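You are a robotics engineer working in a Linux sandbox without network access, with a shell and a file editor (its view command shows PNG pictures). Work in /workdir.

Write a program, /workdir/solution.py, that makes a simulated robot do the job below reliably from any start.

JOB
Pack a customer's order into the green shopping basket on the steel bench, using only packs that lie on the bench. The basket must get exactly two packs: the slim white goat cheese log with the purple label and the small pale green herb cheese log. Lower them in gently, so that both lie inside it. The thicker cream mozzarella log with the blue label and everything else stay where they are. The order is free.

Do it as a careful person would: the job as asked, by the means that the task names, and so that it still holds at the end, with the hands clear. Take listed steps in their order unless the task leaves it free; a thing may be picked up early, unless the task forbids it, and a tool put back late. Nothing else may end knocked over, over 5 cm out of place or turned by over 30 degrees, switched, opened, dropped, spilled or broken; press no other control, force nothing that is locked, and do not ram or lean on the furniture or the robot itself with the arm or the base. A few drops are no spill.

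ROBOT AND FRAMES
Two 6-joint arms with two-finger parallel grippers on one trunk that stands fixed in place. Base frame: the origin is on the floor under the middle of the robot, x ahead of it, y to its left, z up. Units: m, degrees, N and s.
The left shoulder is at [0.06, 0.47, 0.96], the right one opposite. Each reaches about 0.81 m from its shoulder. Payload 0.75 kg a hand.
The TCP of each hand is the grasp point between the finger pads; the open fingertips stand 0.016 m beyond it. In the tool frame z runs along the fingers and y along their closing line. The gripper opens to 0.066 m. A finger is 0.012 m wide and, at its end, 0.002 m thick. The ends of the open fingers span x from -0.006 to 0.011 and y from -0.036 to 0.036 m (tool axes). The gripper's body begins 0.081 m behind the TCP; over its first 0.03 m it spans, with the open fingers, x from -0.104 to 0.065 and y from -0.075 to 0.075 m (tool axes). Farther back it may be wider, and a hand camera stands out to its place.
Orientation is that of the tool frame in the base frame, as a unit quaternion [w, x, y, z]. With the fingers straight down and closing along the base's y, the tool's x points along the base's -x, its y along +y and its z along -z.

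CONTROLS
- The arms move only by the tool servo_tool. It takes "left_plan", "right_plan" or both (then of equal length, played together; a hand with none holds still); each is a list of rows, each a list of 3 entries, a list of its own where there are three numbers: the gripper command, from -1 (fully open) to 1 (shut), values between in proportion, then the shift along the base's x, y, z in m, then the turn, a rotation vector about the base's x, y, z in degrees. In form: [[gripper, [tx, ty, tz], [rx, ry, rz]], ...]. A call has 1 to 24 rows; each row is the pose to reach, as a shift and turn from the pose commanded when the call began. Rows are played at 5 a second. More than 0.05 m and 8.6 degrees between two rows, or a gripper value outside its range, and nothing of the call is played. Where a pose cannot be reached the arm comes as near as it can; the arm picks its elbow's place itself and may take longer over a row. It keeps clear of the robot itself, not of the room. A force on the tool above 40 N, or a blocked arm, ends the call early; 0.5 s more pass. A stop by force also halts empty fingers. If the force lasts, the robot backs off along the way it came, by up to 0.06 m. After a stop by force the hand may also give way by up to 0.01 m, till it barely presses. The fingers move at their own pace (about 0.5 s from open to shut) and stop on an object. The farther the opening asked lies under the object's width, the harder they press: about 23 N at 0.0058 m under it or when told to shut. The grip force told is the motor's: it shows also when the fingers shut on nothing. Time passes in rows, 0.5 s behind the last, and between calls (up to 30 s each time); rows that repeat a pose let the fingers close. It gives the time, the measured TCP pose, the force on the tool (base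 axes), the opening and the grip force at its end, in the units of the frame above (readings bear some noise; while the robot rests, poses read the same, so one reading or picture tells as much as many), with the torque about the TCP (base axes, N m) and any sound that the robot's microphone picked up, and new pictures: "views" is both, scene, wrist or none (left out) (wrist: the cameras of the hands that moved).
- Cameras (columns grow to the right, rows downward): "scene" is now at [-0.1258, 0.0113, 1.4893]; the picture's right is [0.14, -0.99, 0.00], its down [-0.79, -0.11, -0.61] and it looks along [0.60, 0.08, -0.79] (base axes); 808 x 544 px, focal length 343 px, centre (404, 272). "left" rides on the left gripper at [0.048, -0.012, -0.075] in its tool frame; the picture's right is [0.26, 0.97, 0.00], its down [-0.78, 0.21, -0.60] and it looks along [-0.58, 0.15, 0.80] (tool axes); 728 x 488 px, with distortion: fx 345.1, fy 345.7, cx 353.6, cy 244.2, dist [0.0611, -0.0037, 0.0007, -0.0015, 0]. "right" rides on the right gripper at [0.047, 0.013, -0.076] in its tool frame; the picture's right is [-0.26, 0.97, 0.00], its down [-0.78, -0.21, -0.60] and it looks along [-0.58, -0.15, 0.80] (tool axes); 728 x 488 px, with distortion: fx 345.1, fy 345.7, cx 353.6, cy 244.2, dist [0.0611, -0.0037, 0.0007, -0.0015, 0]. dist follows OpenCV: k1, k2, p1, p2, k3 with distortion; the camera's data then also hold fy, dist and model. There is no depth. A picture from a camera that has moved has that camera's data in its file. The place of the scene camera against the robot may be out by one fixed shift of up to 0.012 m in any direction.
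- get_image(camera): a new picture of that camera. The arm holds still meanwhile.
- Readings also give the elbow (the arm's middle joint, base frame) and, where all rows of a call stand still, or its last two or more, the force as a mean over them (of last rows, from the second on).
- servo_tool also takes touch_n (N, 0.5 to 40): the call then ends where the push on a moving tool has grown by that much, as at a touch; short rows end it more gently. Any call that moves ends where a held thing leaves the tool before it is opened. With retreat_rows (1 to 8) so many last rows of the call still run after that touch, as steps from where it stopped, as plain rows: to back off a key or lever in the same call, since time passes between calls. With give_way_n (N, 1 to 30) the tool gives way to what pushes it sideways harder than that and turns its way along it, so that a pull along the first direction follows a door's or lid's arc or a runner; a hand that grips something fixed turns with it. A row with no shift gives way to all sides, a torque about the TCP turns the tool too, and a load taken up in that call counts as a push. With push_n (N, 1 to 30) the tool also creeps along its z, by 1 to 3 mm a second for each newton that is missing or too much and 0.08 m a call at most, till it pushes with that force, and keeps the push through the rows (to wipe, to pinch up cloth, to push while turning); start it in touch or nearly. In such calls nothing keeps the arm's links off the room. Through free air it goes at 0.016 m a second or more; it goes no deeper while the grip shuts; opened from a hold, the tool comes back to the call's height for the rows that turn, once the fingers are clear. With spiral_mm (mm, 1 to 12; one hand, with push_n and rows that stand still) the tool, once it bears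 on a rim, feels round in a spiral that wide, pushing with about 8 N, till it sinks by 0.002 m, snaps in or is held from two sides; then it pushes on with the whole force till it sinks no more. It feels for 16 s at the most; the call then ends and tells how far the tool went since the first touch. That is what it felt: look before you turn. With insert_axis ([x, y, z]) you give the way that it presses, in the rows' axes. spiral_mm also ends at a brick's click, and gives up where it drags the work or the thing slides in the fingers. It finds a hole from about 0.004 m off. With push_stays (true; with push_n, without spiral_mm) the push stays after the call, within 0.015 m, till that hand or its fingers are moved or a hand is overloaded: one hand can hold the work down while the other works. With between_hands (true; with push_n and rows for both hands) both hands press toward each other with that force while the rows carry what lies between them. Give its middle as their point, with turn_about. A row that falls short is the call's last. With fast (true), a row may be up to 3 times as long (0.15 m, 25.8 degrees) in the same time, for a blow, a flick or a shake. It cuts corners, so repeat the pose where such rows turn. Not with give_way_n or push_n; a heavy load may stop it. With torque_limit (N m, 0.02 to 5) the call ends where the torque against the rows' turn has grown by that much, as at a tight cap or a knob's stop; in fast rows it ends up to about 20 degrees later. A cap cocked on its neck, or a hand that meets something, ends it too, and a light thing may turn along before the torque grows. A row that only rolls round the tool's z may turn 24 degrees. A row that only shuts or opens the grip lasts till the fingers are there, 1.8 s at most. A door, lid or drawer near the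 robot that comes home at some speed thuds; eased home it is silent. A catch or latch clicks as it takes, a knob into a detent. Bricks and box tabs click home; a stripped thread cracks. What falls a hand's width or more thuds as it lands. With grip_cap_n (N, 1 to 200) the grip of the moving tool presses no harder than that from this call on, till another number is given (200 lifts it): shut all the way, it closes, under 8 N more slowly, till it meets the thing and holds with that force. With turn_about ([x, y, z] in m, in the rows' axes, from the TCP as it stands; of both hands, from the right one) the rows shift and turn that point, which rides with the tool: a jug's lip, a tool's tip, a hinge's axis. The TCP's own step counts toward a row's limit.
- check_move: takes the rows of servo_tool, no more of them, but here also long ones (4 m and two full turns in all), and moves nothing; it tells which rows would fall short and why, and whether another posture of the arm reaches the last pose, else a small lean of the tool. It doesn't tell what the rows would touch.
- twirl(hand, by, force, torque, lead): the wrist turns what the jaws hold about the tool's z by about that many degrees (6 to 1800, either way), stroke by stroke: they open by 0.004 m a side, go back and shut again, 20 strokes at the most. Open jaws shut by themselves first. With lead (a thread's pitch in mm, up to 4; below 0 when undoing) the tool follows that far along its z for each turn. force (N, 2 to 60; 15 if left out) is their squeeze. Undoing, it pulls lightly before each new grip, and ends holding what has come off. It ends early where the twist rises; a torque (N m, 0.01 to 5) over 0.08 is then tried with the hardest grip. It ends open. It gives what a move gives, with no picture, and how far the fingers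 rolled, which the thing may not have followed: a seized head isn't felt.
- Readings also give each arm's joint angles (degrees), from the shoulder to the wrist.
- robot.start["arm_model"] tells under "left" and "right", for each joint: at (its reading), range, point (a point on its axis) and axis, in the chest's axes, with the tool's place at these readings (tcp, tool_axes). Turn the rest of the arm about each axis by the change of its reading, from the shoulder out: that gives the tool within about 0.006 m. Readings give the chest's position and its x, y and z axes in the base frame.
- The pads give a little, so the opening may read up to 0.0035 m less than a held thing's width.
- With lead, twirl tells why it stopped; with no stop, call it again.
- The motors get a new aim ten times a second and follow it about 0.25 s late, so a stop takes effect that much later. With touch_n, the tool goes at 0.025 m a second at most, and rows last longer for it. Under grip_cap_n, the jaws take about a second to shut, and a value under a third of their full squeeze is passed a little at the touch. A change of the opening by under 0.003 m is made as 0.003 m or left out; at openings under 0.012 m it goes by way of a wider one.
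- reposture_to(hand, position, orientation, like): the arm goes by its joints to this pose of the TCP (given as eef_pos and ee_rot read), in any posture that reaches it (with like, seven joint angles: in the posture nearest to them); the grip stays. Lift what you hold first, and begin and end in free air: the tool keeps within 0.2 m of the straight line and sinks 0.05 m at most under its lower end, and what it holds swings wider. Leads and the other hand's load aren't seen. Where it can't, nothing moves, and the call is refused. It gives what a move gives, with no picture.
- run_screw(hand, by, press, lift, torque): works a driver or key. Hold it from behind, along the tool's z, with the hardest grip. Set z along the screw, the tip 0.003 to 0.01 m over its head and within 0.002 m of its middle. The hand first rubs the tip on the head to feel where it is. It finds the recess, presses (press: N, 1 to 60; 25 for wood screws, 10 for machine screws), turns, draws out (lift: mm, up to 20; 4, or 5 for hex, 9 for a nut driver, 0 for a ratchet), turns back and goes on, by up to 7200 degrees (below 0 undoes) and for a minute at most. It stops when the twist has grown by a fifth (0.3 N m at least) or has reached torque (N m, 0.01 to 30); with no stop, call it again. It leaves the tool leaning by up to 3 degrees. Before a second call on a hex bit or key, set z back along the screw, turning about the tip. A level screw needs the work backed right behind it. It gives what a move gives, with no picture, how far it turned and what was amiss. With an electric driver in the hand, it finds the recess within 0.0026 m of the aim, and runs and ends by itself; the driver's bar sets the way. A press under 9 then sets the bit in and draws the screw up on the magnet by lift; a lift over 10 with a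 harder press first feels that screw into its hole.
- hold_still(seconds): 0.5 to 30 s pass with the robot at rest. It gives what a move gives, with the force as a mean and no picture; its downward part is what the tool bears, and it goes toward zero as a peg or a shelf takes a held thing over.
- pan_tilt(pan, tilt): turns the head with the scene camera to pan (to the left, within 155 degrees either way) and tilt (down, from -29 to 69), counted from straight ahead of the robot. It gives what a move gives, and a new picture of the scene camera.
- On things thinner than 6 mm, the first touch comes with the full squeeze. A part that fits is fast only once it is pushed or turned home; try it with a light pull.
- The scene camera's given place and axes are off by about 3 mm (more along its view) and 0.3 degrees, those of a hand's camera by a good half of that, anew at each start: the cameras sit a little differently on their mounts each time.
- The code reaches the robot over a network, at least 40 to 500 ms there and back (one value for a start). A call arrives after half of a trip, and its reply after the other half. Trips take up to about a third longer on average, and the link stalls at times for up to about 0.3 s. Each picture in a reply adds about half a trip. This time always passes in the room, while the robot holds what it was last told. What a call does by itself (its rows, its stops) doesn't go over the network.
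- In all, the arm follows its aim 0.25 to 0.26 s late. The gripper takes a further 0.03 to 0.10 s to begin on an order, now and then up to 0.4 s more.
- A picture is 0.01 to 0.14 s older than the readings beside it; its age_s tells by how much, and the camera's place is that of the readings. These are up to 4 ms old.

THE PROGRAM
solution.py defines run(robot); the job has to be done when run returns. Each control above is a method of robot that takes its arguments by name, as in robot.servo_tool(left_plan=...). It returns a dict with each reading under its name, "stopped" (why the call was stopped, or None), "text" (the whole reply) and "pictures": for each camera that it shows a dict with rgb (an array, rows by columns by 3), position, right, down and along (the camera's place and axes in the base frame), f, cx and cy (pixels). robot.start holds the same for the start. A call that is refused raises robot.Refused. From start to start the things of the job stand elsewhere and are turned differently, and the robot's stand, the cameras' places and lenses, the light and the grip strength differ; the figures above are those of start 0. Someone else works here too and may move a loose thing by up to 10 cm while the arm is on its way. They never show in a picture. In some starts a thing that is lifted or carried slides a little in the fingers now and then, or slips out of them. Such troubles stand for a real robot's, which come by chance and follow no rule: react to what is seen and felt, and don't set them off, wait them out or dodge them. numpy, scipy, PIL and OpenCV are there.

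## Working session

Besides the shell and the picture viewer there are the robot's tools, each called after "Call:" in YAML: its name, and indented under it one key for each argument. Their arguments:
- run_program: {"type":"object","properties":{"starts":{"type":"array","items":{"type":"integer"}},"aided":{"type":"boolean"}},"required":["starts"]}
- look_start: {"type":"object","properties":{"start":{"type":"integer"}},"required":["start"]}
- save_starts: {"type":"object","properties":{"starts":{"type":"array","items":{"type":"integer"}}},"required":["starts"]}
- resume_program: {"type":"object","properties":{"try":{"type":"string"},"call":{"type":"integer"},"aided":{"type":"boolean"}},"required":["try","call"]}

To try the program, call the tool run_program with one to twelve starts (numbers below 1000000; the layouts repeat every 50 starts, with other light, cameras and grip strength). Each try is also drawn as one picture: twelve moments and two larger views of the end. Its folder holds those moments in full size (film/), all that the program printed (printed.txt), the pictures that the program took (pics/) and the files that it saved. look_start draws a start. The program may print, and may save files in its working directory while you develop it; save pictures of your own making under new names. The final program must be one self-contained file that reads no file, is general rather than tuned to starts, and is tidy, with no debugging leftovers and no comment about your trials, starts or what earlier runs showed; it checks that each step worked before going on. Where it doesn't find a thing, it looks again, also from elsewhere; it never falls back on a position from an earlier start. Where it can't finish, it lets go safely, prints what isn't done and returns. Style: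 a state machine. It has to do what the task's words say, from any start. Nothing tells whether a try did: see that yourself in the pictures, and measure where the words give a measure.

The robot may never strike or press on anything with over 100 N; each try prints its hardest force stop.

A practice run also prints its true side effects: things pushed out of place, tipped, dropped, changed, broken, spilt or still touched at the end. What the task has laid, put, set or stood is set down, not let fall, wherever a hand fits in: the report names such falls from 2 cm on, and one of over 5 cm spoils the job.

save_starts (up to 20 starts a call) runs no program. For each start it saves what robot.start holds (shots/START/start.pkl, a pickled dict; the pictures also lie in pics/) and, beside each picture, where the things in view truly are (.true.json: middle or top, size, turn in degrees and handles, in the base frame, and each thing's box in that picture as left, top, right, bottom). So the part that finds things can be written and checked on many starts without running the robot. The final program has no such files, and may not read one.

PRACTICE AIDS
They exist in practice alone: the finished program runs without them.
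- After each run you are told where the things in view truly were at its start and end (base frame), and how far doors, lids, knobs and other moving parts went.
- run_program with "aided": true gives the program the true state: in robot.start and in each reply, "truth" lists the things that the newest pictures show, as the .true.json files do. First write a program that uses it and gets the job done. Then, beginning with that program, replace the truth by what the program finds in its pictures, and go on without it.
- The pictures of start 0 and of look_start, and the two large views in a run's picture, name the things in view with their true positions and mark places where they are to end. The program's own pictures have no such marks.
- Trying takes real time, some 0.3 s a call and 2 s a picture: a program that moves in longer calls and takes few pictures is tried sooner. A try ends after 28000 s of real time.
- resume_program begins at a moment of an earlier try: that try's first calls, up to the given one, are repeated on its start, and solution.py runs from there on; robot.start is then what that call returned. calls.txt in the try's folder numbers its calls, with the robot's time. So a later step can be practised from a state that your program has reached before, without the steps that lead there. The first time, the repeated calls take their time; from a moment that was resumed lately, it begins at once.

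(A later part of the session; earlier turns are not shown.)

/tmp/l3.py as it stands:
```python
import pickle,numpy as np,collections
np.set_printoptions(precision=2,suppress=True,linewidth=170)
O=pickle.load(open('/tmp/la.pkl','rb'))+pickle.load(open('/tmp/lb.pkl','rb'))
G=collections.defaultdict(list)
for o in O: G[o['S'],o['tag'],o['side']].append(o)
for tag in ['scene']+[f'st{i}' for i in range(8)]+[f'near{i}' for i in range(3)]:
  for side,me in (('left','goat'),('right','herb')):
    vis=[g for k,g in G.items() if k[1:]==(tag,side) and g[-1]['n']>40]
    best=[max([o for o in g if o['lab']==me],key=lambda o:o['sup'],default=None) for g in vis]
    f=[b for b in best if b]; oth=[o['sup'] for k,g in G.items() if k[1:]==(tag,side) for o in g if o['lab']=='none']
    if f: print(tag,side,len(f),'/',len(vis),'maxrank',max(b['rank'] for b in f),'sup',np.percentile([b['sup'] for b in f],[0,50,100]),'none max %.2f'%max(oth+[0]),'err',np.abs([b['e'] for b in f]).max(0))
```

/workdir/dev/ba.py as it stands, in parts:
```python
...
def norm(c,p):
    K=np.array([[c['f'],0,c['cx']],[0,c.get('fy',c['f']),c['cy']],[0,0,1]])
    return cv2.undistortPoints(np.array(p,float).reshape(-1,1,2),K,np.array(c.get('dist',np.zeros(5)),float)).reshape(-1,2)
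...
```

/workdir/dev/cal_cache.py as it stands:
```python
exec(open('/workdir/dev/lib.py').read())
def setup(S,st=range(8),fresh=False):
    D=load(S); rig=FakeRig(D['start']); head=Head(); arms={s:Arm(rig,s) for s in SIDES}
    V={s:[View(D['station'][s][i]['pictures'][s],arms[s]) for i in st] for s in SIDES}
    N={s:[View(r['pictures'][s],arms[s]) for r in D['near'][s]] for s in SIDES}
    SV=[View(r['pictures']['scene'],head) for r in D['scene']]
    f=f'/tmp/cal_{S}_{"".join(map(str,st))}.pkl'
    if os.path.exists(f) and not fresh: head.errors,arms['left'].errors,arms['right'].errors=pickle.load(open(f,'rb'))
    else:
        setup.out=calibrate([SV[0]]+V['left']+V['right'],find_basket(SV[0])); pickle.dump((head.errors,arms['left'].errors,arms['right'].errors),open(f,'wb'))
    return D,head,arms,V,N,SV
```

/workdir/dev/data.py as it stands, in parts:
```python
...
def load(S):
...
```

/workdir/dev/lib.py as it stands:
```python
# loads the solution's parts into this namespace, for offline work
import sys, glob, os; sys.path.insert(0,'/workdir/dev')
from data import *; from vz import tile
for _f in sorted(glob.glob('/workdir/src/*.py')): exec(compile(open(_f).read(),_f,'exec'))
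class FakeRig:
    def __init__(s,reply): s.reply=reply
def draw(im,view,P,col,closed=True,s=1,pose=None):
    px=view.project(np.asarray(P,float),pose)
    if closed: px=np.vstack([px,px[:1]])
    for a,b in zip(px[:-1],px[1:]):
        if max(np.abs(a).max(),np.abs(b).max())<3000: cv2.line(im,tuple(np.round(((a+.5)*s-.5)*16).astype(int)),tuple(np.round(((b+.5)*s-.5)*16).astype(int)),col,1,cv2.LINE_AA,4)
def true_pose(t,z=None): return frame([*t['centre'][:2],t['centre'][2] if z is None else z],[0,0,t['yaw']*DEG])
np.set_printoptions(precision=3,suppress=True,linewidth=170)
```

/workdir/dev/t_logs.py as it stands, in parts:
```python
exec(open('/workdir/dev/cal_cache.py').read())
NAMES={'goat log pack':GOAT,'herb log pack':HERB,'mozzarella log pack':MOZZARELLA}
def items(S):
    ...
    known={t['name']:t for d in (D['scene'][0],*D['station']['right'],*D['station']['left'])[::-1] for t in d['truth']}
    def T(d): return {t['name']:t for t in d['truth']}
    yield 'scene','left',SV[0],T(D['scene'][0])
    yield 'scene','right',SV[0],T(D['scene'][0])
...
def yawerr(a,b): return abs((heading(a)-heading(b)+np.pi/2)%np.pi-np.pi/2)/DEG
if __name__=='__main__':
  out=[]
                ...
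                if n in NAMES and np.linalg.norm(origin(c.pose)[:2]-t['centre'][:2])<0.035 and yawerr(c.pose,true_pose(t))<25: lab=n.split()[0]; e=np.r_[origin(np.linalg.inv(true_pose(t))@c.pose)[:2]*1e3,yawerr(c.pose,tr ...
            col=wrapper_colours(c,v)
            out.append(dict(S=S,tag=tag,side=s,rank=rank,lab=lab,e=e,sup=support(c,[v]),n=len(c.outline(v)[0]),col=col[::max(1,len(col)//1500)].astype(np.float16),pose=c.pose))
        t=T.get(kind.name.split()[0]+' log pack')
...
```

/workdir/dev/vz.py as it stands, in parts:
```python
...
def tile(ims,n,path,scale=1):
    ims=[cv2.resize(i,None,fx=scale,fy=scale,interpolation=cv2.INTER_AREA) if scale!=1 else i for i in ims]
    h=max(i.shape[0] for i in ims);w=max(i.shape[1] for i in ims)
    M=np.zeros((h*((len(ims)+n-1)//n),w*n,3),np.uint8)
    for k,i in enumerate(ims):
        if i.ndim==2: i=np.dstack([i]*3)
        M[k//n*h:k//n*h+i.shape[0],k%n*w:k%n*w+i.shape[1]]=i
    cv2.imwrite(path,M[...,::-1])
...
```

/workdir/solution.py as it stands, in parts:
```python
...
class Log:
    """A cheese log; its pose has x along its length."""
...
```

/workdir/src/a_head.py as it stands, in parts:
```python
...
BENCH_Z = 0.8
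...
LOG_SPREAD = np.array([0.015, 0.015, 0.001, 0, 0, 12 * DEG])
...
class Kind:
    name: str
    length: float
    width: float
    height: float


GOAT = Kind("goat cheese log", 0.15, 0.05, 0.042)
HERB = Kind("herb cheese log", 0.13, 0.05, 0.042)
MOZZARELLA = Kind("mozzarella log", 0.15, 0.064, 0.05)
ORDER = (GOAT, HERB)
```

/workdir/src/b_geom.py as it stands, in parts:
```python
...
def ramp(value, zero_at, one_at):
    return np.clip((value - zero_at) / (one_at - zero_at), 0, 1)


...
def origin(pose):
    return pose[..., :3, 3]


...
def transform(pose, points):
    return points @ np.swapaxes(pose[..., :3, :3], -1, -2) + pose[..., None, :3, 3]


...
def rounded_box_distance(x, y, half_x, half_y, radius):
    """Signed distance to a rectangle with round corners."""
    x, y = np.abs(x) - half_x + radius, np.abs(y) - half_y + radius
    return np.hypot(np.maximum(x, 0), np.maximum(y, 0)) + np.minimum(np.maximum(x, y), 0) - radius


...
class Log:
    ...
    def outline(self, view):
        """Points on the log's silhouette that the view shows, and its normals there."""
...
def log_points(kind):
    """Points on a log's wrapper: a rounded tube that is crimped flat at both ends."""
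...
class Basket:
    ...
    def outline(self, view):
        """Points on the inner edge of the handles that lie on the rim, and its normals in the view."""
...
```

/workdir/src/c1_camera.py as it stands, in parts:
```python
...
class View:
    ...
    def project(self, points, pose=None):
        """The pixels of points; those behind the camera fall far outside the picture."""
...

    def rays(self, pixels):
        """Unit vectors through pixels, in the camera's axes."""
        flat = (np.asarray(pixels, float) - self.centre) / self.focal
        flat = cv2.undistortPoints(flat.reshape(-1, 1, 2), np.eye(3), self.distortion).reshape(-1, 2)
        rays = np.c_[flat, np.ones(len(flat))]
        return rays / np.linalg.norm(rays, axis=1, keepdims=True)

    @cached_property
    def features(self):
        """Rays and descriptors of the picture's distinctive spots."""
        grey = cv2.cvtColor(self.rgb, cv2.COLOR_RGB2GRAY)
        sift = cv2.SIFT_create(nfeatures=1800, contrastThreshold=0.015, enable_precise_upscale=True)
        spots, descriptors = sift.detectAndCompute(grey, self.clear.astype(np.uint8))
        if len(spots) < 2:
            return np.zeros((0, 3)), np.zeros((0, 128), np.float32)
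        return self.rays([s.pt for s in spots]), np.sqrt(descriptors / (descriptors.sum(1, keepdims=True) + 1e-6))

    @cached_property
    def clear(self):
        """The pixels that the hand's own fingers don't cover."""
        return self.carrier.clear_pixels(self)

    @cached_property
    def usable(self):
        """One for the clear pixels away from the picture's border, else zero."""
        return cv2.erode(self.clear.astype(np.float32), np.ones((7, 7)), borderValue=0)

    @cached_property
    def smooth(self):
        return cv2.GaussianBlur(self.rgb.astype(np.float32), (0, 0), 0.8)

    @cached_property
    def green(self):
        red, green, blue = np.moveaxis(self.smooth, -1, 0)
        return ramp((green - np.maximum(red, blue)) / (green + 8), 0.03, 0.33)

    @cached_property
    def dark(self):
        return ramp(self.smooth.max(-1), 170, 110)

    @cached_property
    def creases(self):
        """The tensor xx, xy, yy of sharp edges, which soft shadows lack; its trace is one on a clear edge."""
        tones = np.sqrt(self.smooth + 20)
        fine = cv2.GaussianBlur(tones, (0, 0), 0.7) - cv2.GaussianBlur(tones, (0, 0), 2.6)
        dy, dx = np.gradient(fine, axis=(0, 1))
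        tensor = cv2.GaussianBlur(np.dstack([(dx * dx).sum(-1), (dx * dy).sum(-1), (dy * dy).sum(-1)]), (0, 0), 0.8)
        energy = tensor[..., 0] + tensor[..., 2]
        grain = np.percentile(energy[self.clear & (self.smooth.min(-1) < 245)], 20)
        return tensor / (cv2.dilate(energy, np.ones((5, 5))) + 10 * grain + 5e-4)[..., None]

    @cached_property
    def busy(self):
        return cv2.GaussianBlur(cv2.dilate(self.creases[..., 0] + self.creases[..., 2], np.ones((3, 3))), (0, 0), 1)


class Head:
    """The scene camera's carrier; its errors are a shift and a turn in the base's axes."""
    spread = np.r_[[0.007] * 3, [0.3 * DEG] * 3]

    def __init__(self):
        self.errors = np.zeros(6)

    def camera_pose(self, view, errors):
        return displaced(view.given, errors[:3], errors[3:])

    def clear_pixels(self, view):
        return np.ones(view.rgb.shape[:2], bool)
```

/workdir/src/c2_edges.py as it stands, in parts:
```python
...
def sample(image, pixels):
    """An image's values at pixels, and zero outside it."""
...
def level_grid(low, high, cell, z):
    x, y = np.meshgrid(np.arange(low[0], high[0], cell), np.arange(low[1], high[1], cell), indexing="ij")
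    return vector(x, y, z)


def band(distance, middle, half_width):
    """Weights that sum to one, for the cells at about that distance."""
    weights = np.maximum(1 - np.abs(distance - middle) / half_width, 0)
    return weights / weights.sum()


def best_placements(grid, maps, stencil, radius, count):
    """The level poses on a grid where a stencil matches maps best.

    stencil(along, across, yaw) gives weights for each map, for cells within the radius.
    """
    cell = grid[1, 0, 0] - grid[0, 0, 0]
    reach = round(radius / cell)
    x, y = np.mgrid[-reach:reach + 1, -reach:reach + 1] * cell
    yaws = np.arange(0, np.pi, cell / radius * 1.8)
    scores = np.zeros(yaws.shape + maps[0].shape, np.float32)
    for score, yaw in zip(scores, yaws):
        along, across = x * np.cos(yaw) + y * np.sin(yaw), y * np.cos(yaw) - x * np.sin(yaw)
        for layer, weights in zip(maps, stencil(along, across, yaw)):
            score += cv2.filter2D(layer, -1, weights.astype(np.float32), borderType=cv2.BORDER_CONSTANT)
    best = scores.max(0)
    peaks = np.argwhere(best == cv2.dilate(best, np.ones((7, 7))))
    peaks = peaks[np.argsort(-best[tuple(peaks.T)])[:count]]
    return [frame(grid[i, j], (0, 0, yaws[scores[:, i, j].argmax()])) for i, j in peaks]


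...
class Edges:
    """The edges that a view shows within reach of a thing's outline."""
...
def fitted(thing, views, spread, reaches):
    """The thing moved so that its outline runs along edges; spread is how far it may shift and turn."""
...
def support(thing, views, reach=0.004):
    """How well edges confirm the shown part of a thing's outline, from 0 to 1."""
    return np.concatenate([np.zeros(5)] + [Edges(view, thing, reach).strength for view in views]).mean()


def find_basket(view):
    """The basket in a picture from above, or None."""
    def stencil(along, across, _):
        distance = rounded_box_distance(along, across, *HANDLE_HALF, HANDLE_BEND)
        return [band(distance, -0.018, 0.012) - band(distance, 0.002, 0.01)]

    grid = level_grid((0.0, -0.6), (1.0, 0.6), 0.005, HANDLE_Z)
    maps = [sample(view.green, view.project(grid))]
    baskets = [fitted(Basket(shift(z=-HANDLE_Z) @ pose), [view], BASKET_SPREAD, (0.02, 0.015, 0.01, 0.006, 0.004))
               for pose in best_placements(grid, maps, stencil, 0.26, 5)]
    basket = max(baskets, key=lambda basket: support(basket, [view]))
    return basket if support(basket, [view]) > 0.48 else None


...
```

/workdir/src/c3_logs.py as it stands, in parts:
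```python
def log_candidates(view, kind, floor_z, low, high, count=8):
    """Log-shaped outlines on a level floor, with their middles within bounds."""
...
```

```bash
cd /workdir; cat > /tmp/l2.py <<'E'
exec(open('/workdir/dev/cal_cache.py').read())
ims=[]
for S,side in ((5,'left'),(4,'right')):
    D,head,arms,V,N,SV=setup(S)
    for v in (SV[0],V[side][1],N[side][1]):
        im=np.dstack([(v.busy*255).astype(np.uint8)]*3)
        kind=GOAT if side=='left' else HERB; lo,hi=((0.15,0.1),(0.7,0.7)) if side=='left' else ((0.15,-0.75),(0.7,-0.1))
        for r,c in enumerate(log_candidates(v,kind,BENCH_Z,lo,hi)):
            P=transform(c.pose,c.outline(v)[0])
            if len(P): 
                draw(im,v,P,(255,0,0)); p=v.project(origin(c.pose)[None])[0]; cv2.putText(im,'%d %.2f'%(r,support(c,[v])),tuple(p.astype(int)),0,.5,(255,255,0),1)
        ims.append(im[:488,:728])
tile([ims[i] for i in (0,3,1,4,2,5)],2,'/workdir/pics/t.png',0.9)
E
python3 /tmp/l2.py
```

```text
(no output)
```

View /workdir/pics/t.png

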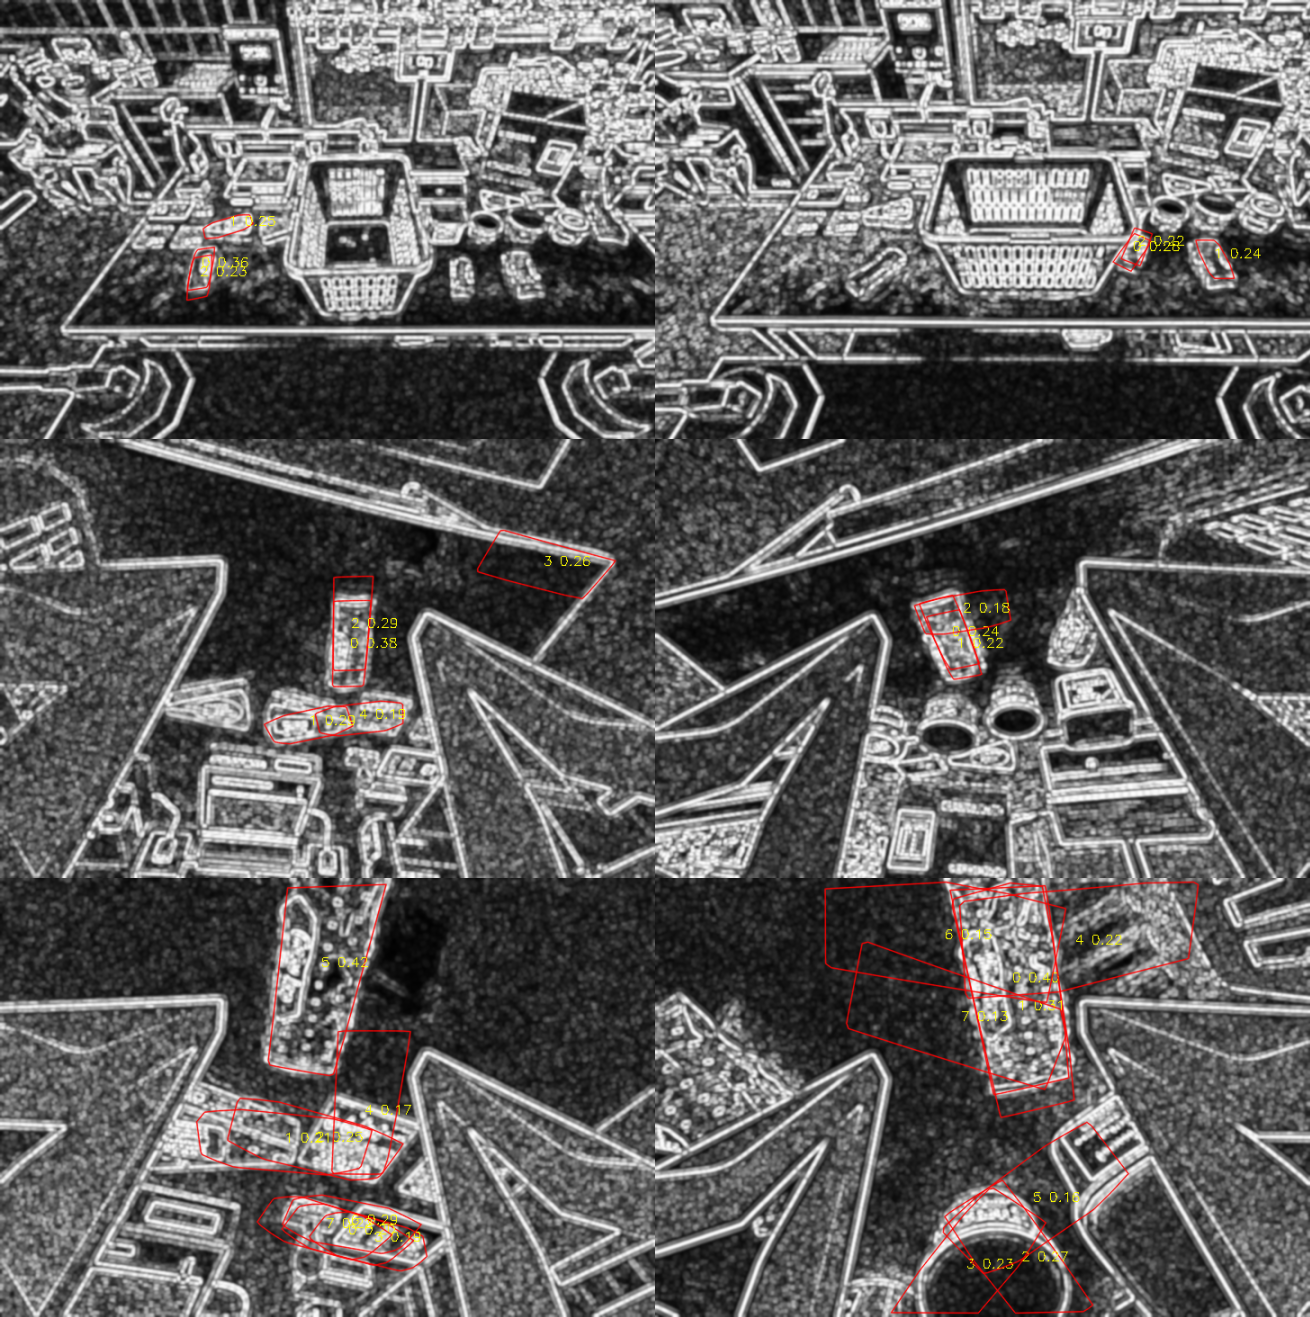

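```bash
cd /workdir; cat > /tmp/l4.py <<'E'
import pickle,numpy as np,cv2,sys
sys.path.insert(0,'/workdir/dev'); from vz import tile
O=pickle.load(open('/tmp/la.pkl','rb'))+pickle.load(open('/tmp/lb.pkl','rb'))
ims=[]
for lab in ('goat','herb','mozzarella','none'):
    C=np.vstack([o['col'].astype(np.float32) for o in O if o['lab']==lab and len(o['col'])])
    u=np.log((C[:,0]+8)/(C[:,1]+8)); v=np.log((C[:,2]+8)/(C[:,1]+8))
    H=np.histogram2d(v,u,bins=200,range=[[-1.5,1.5],[-1.5,1.5]])[0]; H=np.log1p(H)/np.log1p(H.max())
    im=cv2.resize(cv2.applyColorMap((H*255).astype(np.uint8),cv2.COLORMAP_INFERNO)[...,::-1],None,fx=3,fy=3,interpolation=0)
    for k in range(0,600,100): im[k,:]=70; im[:,k]=70
    cv2.putText(im,lab+' x=log R/G, y(down)=log B/G, grid .5',(5,20),0,.6,(255,255,255),1); ims.append(im)
tile(ims,2,'/workdir/pics/t.png',0.9)
E
python3 /tmp/l4.py
```

```text
(no output)
```

View /workdir/pics/t.png

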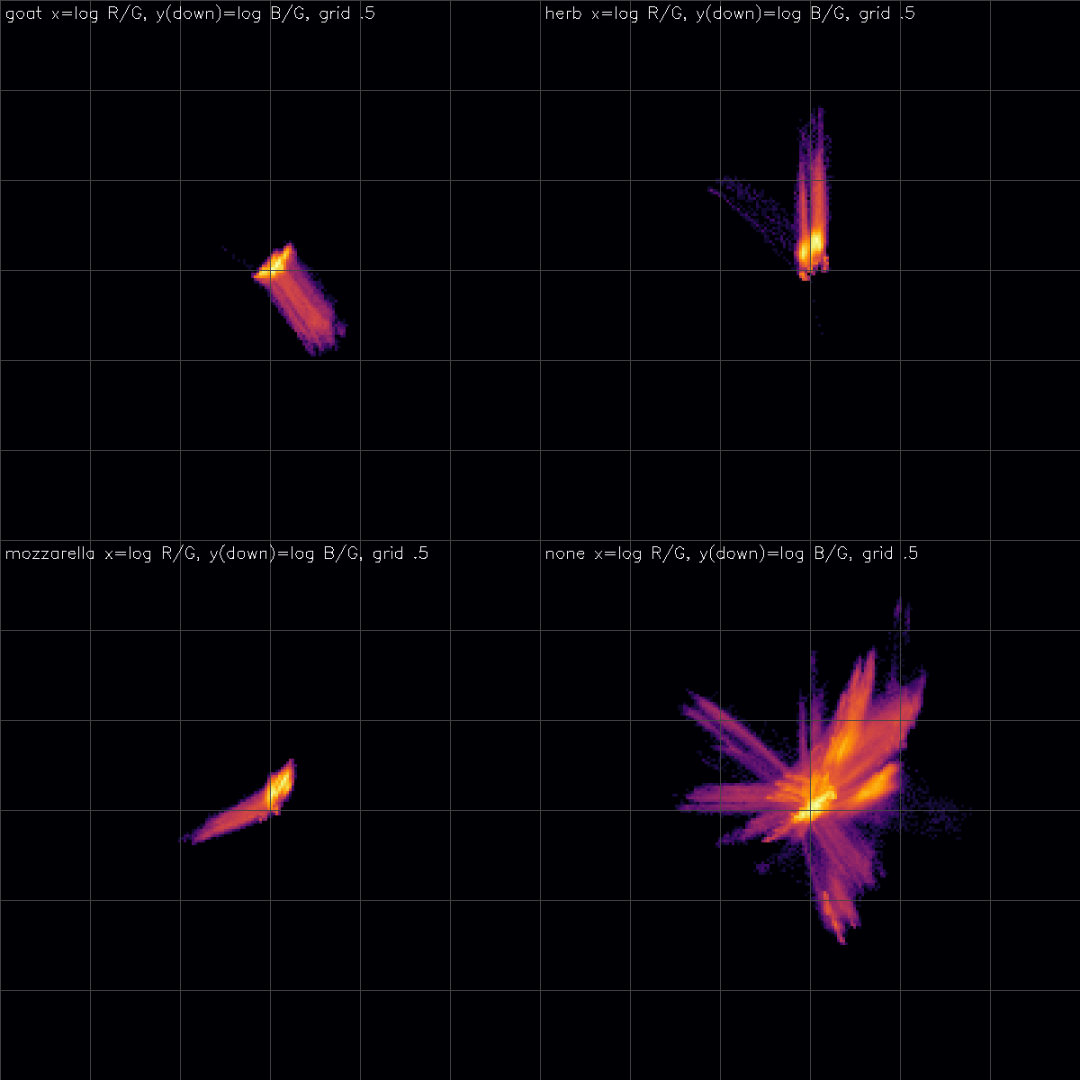

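```bash
cd /workdir; python3 - <<'E'
s=open('/workdir/src/c1_camera.py').read()
a=s.index('    @cached_property\n    def creases'); b=s.index('class Head')
s=s[:a]+'''    @cached_property
    def lit(self):
        """The clear pixels that are brighter than most, but not blown out."""
        level = self.smooth.mean(-1)
        shown = self.clear & (self.smooth.max(-1) < 250)
        return shown & (level >= np.median(level[shown])) if shown.any() else self.clear

    @cached_property
    def tints(self):
        """The logarithms of red and blue over green, with the picture's colour cast taken out."""
        tones = np.log(self.smooth + 8)
        tints = tones[..., ::2] - tones[..., 1:2]
        return tints - np.clip(np.median(tints[self.lit], axis=0), -0.08, 0.08)

    def label(self, kind):
        """How much each pixel looks like the label of that kind of log."""
        size = np.hypot(*kind.label_tint)
        x, y = np.divide(kind.label_tint, size)
        along, across = self.tints @ (x, y) / size, np.abs(self.tints @ (-y, x))
        return (ramp(along, 0.5, 0.7) * ramp(along, 2, 1.7) * ramp(across, 0.13, 0.08)).astype(np.float32)

    @cached_property
    def pale(self):
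        """How much each pixel looks like a log's bare wrapper."""
        bright = self.smooth.mean(-1) / np.percentile(self.smooth[self.clear].mean(-1), 90)
        tinted = np.linalg.norm((self.tints - (0, -0.07)) * (1, 0.55), axis=-1)
        return (ramp(bright, 0.35, 0.5) * ramp(tinted, 0.15, 0.1)).astype(np.float32)

    @cached_property
    def creases(self):
        """The tensor xx, xy, yy of sharp edges, which soft shadows lack; its trace is one on a clear edge."""
        tones = np.sqrt(self.smooth + 20)
        fine = cv2.GaussianBlur(tones, (0, 0), 0.7) - cv2.GaussianBlur(tones, (0, 0), 2.6)
        dy, dx = np.gradient(fine, axis=(0, 1))
        tensor = cv2.GaussianBlur(np.dstack([(dx * dx).sum(-1), (dx * dy).sum(-1), (dy * dy).sum(-1)]), (0, 0), 0.8)
        energy = tensor[..., 0] + tensor[..., 2] + 1e-9
        grain = max(np.percentile(energy[self.lit], 20), 1e-4)
        beyond_grain = np.maximum(1 - 4 * grain / energy, 0)
        return tensor * (beyond_grain / (cv2.dilate(energy, np.ones((5, 5))) + 4 * grain))[..., None]

    @cached_property
    def busy(self):
        return cv2.GaussianBlur(cv2.dilate(self.creases[..., 0] + self.creases[..., 2], np.ones((3, 3))), (0, 0), 1)


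'''+s[b:]
open('/workdir/src/c1_camera.py','w').write(s)
s=open('/workdir/src/a_head.py').read()
s=s.replace('''    height: float

''','''    height: float
    label_tint: tuple       # the logarithms of red and of blue over green

''')
s=s.replace('0.15, 0.05, 0.042)','0.15, 0.05, 0.042, (0.2, 0.28))').replace('0.13, 0.05, 0.042)','0.13, 0.05, 0.042, (0.0, -0.5))').replace('0.064, 0.05)','0.064, 0.05, (-0.32, 0.14))')
s=s.replace('ORDER = (GOAT, HERB)','KINDS, ORDER = (GOAT, HERB, MOZZARELLA), (GOAT, HERB)')
open('/workdir/src/a_head.py','w').write(s)
s=open('/workdir/src/c2_edges.py').read()
s=s.replace('''    peaks = np.argwhere(best == cv2.dilate(best, np.ones((7, 7))))
''','''    peaks = np.argwhere(best == cv2.dilate(best, np.ones((7, 7))))
    peaks = peaks[((peaks >= reach) & (peaks < np.subtract(best.shape, reach))).all(1)]
''')
s=s.replace('''    """The level poses on a grid where a stencil matches maps best.
''','''    """The level poses, at least a radius within a grid, where a stencil matches maps best.
''')
s=s.replace("level_grid((0.0, -0.6), (1.0, 0.6), 0.005","level_grid((-0.05, -0.7), (1.05, 0.7), 0.005")
open('/workdir/src/c2_edges.py','w').write(s)
E
cat > src/c3_logs.py <<'E'


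def log_candidates(view, kind, floor_z, low, high):
    """Log-shaped outlines on a level floor, with their middles within bounds."""
    def stencil(along, across, _):
        distance = rounded_box_distance(along, across, kind.length / 2, kind.width / 2 + 0.002, 0.008)
        middle = np.maximum(rounded_box_distance(along, across, 0.025, 0.018, 0.005), 0)
        return band(distance, 0, 0.007) - band(distance, 0.017, 0.008), 1.5 * band(middle, 0, 0.015)

    radius = 0.105
    fine = level_grid(np.subtract(low, radius), np.add(high, radius), 0.0015, floor_z + kind.height / 2)
    pixels = view.project(fine)
    usable = sample(view.usable, pixels)
    busy = cv2.dilate(sample(view.busy, pixels), np.ones((3, 3))) * usable + 0.3 * (1 - usable)
    label = sample(view.label(kind), pixels) * usable
    poses = best_placements(fine[::2, ::2], [busy[::2, ::2], label[::2, ::2]], stencil, radius, 8)
    return [fitted(Log(kind, pose), [view], LOG_SPREAD, (0.016, 0.012, 0.008, 0.006, 0.004)) for pose in poses]


def wrapper_shares(log, view):
    """The shares of a log's silhouette that look like bare wrapper, its own label and another's."""
    mask = np.zeros(view.clear.shape, np.uint8)
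    pixels = view.project(transform(log.pose, log_points(log.kind) * 0.92))
    cv2.fillConvexPoly(mask, cv2.convexHull(np.round(pixels).astype(np.int32)), 1)
    mask = (mask > 0) & view.clear
    count = mask.sum() + 50
    labels = {kind: view.label(kind)[mask].sum() / count for kind in KINDS}
    own = labels.pop(log.kind)
    return view.pale[mask].sum() / count, own, max(labels.values())
E
sed -i 's/col=wrapper_colours(c,v)/col=wrapper_shares(c,v)/; s/col=col\[::max(1,len(col)\/\/1500)\].astype(np.float16)/col=col/' dev/t_logs.py
python3 - <<'E'
s=open('/workdir/src/c1_camera.py').read()
s=s.replace('''    def label(self, kind):
        """How much each pixel looks like the label of that kind of log."""
        size = np.hypot(*kind.label_tint)
        x, y = np.divide(kind.label_tint, size)
        along, across = self.tints @ (x, y) / size, np.abs(self.tints @ (-y, x))
        return (ramp(along, 0.5, 0.7) * ramp(along, 2, 1.7) * ramp(across, 0.13, 0.08)).astype(np.float32)
''','''    @cached_property
    def labels(self):
        """For each kind of log, how much each pixel looks like its label."""
        def likeness(tint):
            x, y = tint / np.hypot(*tint)
            along, across = self.tints @ (x, y) / np.hypot(*tint), np.abs(self.tints @ (-y, x))
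            return (ramp(along, 0.5, 0.7) * ramp(along, 2, 1.7) * ramp(across, 0.13, 0.08)).astype(np.float32)

        return {kind: likeness(np.array(kind.label_tint)) for kind in KINDS}
''')
open('/workdir/src/c1_camera.py','w').write(s)
s=open('/workdir/src/c3_logs.py').read()
s=s.replace('view.label(kind)','view.labels[kind]')
open('/workdir/src/c3_logs.py','w').write(s)
E
time (OMP_NUM_THREADS=1 python3 dev/t_logs.py 'range(0,6)' /tmp/la.pkl & OMP_NUM_THREADS=1 python3 dev/t_logs.py 'range(6,12)' /tmp/lb.pkl; wait); python3 /tmp/l3.py
cat > /tmp/l5.py <<'E'
import pickle,numpy as np,collections,cv2,sys
sys.path.insert(0,'/workdir/dev'); from vz import tile
O=pickle.load(open('/tmp/la.pkl','rb'))+pickle.load(open('/tmp/lb.pkl','rb'))
ims=[]
for side,me in (('left','goat'),('right','herb')):
  for k,sc,nm in ((0,1,'pale'),(1,.5,'own'),(2,.5,'foreign')):
    im=np.full((420,420,3),255,np.uint8)
    for g in range(0,11): im[10+40*g,:]=225; im[:,10+40*g]=225
    for o in O:
        if o['side']!=side or o['rank']<0 or o['n']<30: continue
        good=o['lab']==me and abs(o['e'][0])<14 and abs(o['e'][1])<12 and o['e'][2]<8
        col=(0,160,0) if good else (255,160,0) if o['lab']==me else (255,0,0) if o['lab']=='none' else (0,0,255)
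        cv2.circle(im,(int(10+400*o['sup']),int(410-400*min(o['col'][k]/sc,1))),2,col,-1)
    cv2.putText(im,f'{me} x=support y={nm}/{sc}',(15,20),0,.5,(0,0,0),1); ims.append(im)
tile(ims,3,'/workdir/pics/t.png',1)
E
python3 /tmp/l5.py
```

```text
scene left 12 / 12 maxrank 0 sup [0.35 0.39 0.48] none max 0.41 err [10.12  8.09  7.19]
scene right 10 / 12 maxrank 2 sup [0.27 0.33 0.43] none max 0.44 err [10.35  6.65 12.07]
st0 left 8 / 8 maxrank 0 sup [0.39 0.44 0.49] none max 0.49 err [4.53 6.45 2.08]
st0 right 7 / 7 maxrank 0 sup [0.37 0.41 0.44] none max 0.43 err [7.65 3.72 1.52]
st1 left 11 / 11 maxrank 1 sup [0.39 0.41 0.48] none max 0.47 err [10.03 30.96 17.03]
st1 right 8 / 9 maxrank 4 sup [0.38 0.41 0.42] none max 0.50 err [7.24 4.92 2.55]
st2 left 1 / 1 maxrank 0 sup [0.43 0.43 0.43] none max 0.64 err [1.09 3.2  0.43]
st3 left 1 / 1 maxrank 0 sup [0.4 0.4 0.4] none max 0.41 err [1.66 2.1  0.38]
st3 right 3 / 3 maxrank 2 sup [0.3  0.38 0.39] none max 0.35 err [8.18 3.06 4.27]
st4 left 9 / 9 maxrank 1 sup [0.28 0.38 0.45] none max 0.39 err [10.26  8.59  1.31]
st4 right 9 / 9 maxrank 0 sup [0.35 0.39 0.46] none max 0.46 err [10.57  5.56  2.75]
st5 left 4 / 4 maxrank 0 sup [0.37 0.42 0.46] none max 0.35 err [5.19 7.62 1.89]
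st5 right 6 / 6 maxrank 3 sup [0.35 0.39 0.4 ] none max 0.41 err [8.64 4.95 2.69]
st6 left 1 / 1 maxrank 0 sup [0.46 0.46 0.46] none max 0.36 err [0.4  8.58 0.14]
st6 right 1 / 1 maxrank 1 sup [0.39 0.39 0.39] none max 0.41 err [9.39 0.64 0.16]
st7 left 12 / 12 maxrank 0 sup [0.39 0.42 0.52] none max 0.61 err [9.89 8.62 2.79]
st7 right 11 / 11 maxrank 2 sup [0.19 0.4  0.44] none max 0.54 err [21.14  7.71 17.46]
near0 left 12 / 12 maxrank 0 sup [0.44 0.47 0.52] none max 0.41 err [10.26  9.32  1.87]
near0 right 12 / 12 maxrank 2 sup [0.37 0.46 0.51] none max 0.55 err [8.86 6.1  1.55]
near1 left 12 / 12 maxrank 0 sup [0.45 0.49 0.51] none max 0.46 err [10.84  8.61  1.61]
near1 right 12 / 12 maxrank 3 sup [0.4  0.46 0.52] none max 0.36 err [8.68 5.62 1.45]
near2 left 11 / 11 maxrank 0 sup [0.45 0.46 0.5 ] none max 0.43 err [10.15  8.16  1.96]
near2 right 10 / 10 maxrank 4 sup [0.23 0.44 0.49] none max 0.41 err [27.61 15.94 18.65]
real	1m31.888s
user	3m0.632s
sys	0m1.471s
```

View /workdir/pics/t.png

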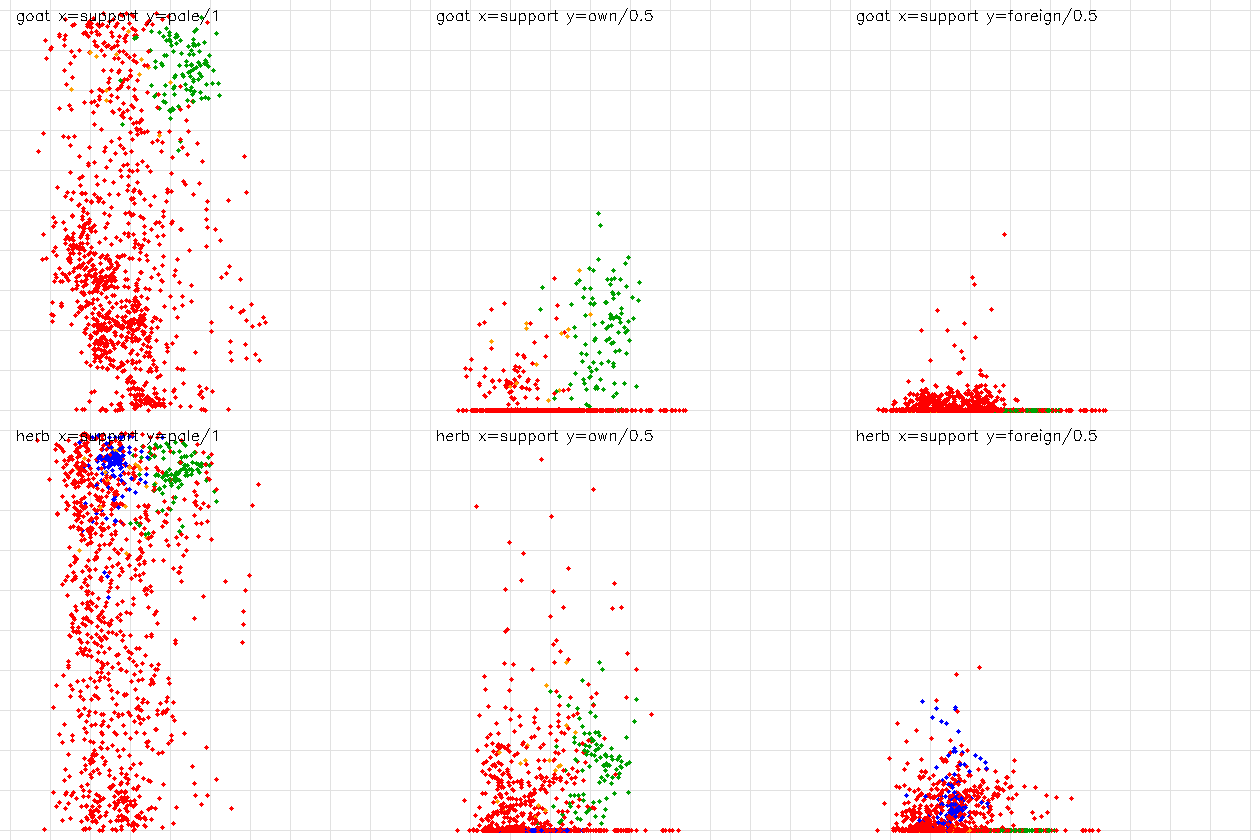

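```bash
cd /workdir; python3 - <<'E'
s=open('/workdir/src/c1_camera.py').read()
a=s.index('        tones = np.sqrt(self.smooth + 20)'); b=s.index('        energy = tensor[')
s=s[:a]+'''        tones = np.sqrt(self.smooth + 20)
        sharp, soft = (np.array(np.gradient(cv2.GaussianBlur(tones, (0, 0), blur), axis=(0, 1))) for blur in (0.7, 2.6))
        fine = sharp - soft
        dy, dx = fine * np.clip((fine * sharp).sum((0, 3)) / ((fine * fine).sum((0, 3)) + 1e-9), 0, 1)[..., None]
        tensor = cv2.GaussianBlur(np.dstack([(dx * dx).sum(-1), (dx * dy).sum(-1), (dy * dy).sum(-1)]), (0, 0), 0.8)
'''+s[b:]
open('/workdir/src/c1_camera.py','w').write(s)
s=open('/workdir/dev/t_logs.py').read()
s=s.replace("""    def T(d): return {t['name']:t for t in d['truth']}
""","""    seq=[D['start'],D['scene'][0],*D['station']['right'],D['scene'][1],*D['near']['right'],*D['station']['left'],D['scene'][2],*D['near']['left'],D['scene'][3]]
    def T(d):
        i=[k for k,x in enumerate(seq) if x is d][0]; o={}
        for k in sorted(range(len(seq)),key=lambda k:-abs(k-i+.1)): o.update({t['name']:t for t in seq[k]['truth']})
        return o
""")
open('/workdir/dev/t_logs.py','w').write(s)
E
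time (OMP_NUM_THREADS=1 python3 dev/t_logs.py 'range(0,6)' /tmp/la.pkl & OMP_NUM_THREADS=1 python3 dev/t_logs.py 'range(6,12)' /tmp/lb.pkl; wait); python3 /tmp/l3.py; python3 /tmp/l5.py
```

```text
scene left 12 / 12 maxrank 4 sup [0.32 0.37 0.45] none max 0.41 err [10.22  8.    7.31]
scene right 9 / 12 maxrank 7 sup [0.27 0.34 0.43] none max 0.46 err [10.15  6.37 11.8 ]
st0 left 8 / 8 maxrank 0 sup [0.39 0.43 0.51] none max 0.67 err [4.5  6.12 2.15]
st0 right 7 / 7 maxrank 1 sup [0.38 0.42 0.47] none max 0.48 err [7.69 4.35 2.39]
st1 left 11 / 11 maxrank 1 sup [0.39 0.42 0.47] none max 0.58 err [ 9.94 30.45 17.56]
st1 right 8 / 9 maxrank 4 sup [0.38 0.42 0.46] none max 0.57 err [6.73 5.25 2.68]
st2 left 1 / 1 maxrank 0 sup [0.43 0.43 0.43] none max 0.66 err [1.51 3.71 0.1 ]
st3 left 1 / 1 maxrank 0 sup [0.43 0.43 0.43] none max 0.44 err [1.66 2.19 0.22]
st3 right 3 / 3 maxrank 1 sup [0.34 0.36 0.38] none max 0.42 err [10.45  4.43  3.41]
st4 left 9 / 9 maxrank 1 sup [0.23 0.38 0.43] none max 0.42 err [11.85  8.78 11.74]
st4 right 9 / 9 maxrank 0 sup [0.21 0.39 0.48] none max 0.43 err [10.6   6.23 20.17]
st5 left 4 / 4 maxrank 0 sup [0.38 0.42 0.47] none max 0.35 err [4.92 9.93 1.73]
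st5 right 6 / 6 maxrank 2 sup [0.3  0.39 0.41] none max 0.47 err [10.99  4.67  1.76]
st6 left 1 / 1 maxrank 0 sup [0.43 0.43 0.43] none max 0.38 err [0.83 9.66 0.48]
st6 right 1 / 1 maxrank 2 sup [0.41 0.41 0.41] none max 0.42 err [9.31 1.2  0.96]
st7 left 12 / 12 maxrank 1 sup [0.4  0.42 0.51] none max 0.58 err [ 9.72 30.71 17.26]
st7 right 11 / 11 maxrank 4 sup [0.2  0.41 0.45] none max 0.53 err [19.24  8.5  17.01]
near0 left 12 / 12 maxrank 0 sup [0.45 0.49 0.54] none max 0.34 err [10.39  9.41  1.88]
near0 right 11 / 12 maxrank 3 sup [0.41 0.49 0.52] none max 0.60 err [8.86 6.68 1.43]
near1 left 12 / 12 maxrank 0 sup [0.42 0.5  0.52] none max 0.41 err [10.73  8.69  1.94]
near1 right 12 / 12 maxrank 3 sup [0.2  0.5  0.54] none max 0.41 err [ 9.83  8.79 23.99]
near2 left 11 / 11 maxrank 0 sup [0.43 0.49 0.53] none max 0.42 err [9.89 7.88 1.96]
near2 right 10 / 10 maxrank 4 sup [0.25 0.49 0.54] none max 0.45 err [28.36 15.02 18.39]
real	1m39.663s
user	3m14.533s
sys	0m1.833s
```

View /workdir/pics/t.png

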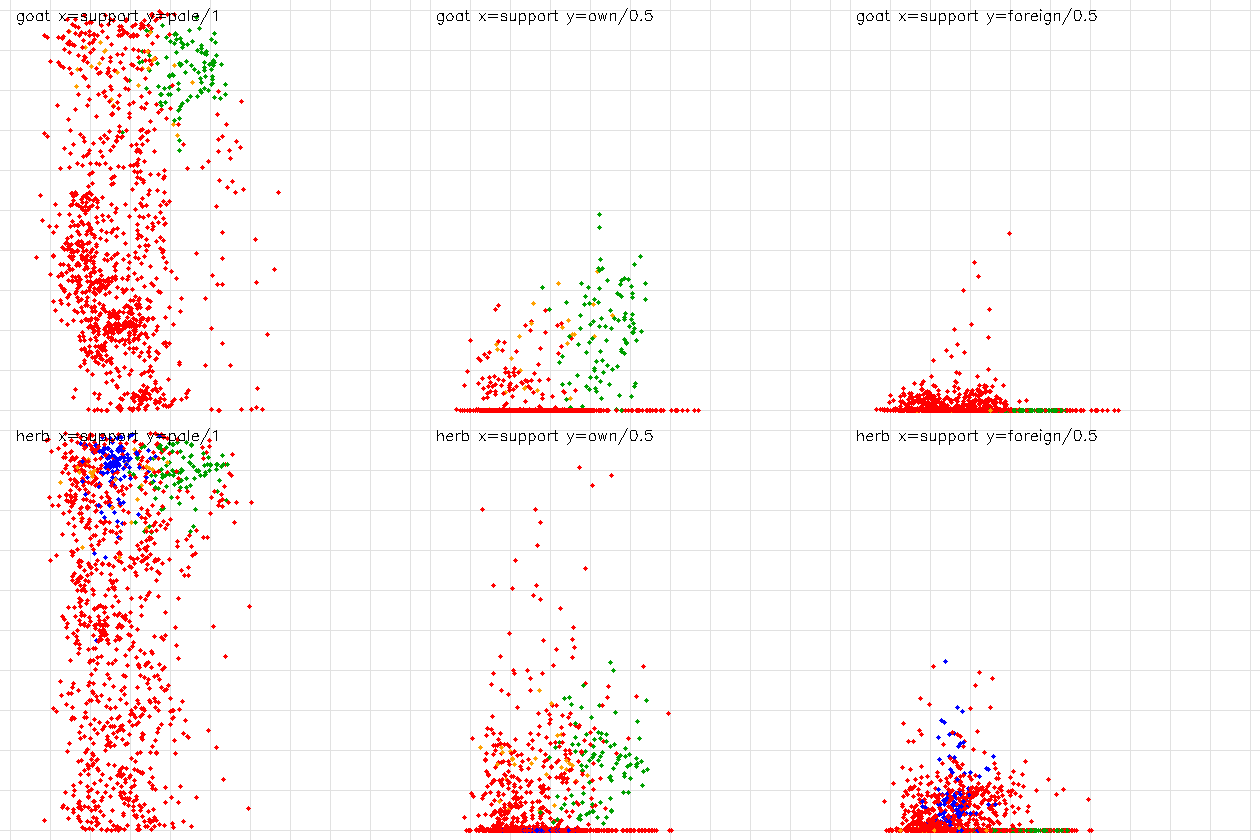

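```bash
cd /workdir; cat > /tmp/l6.py <<'E'
exec(open('/workdir/dev/t_logs.py').read().split("if __name__")[0])
O=pickle.load(open('/tmp/la.pkl','rb'))+pickle.load(open('/tmp/lb.pkl','rb'))
bad=sorted([o for o in O if o['lab']=='none' and o['n']>=30 and o['col'][0]>0.6],key=lambda o:-o['sup']-.1*(o['col'][1]>.02))[:16]
good=[o for o in O if o['lab'] in('goat','herb') and o['rank']==0 and o['tag'] in('near1','st1','scene')][3:43:10]
ims=[]; cache_={}
for o in good+bad:
    if o['S'] not in cache_: cache_[o['S']]={(t,s):v for t,s,v,T in items(o['S'])}
    v=cache_[o['S']][o['tag'],o['side']]; c=Log(GOAT if o['side']=='left' else HERB,o['pose']); e=Edges(v,c,.004)
    px=v.project(transform(c.pose,e.points)); m=px.mean(0); r=max(np.abs(px-m).max()*1.2,30); s=150/r
    M=np.array([[s,0,150-s*m[0]],[0,s,150-s*m[1]]])
    for src in ([v.rgb,np.dstack([((v.creases[...,0]+v.creases[...,2])*255).astype(np.uint8)]*3)] if len(ims)<8 else [v.rgb]):
        im=cv2.warpAffine(src,M,(300,300))
        for p,q in zip(e.targets,e.strength): cv2.circle(im,tuple(np.round(M@[*p,1]).astype(int)),1,(int(255*(1-q)),int(255*q),0),-1)
        cv2.putText(im,'%d %s %s %.2f %.2f %.2f'%(o['S'],o['tag'],o['side'][0],o['sup'],*o['col'][:2]),(3,14),0,.45,(255,0,255),1); ims.append(im)
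tile(ims,6,'/workdir/pics/t.png',0.9)
E
python3 /tmp/l6.py
```

```text
(no output)
```

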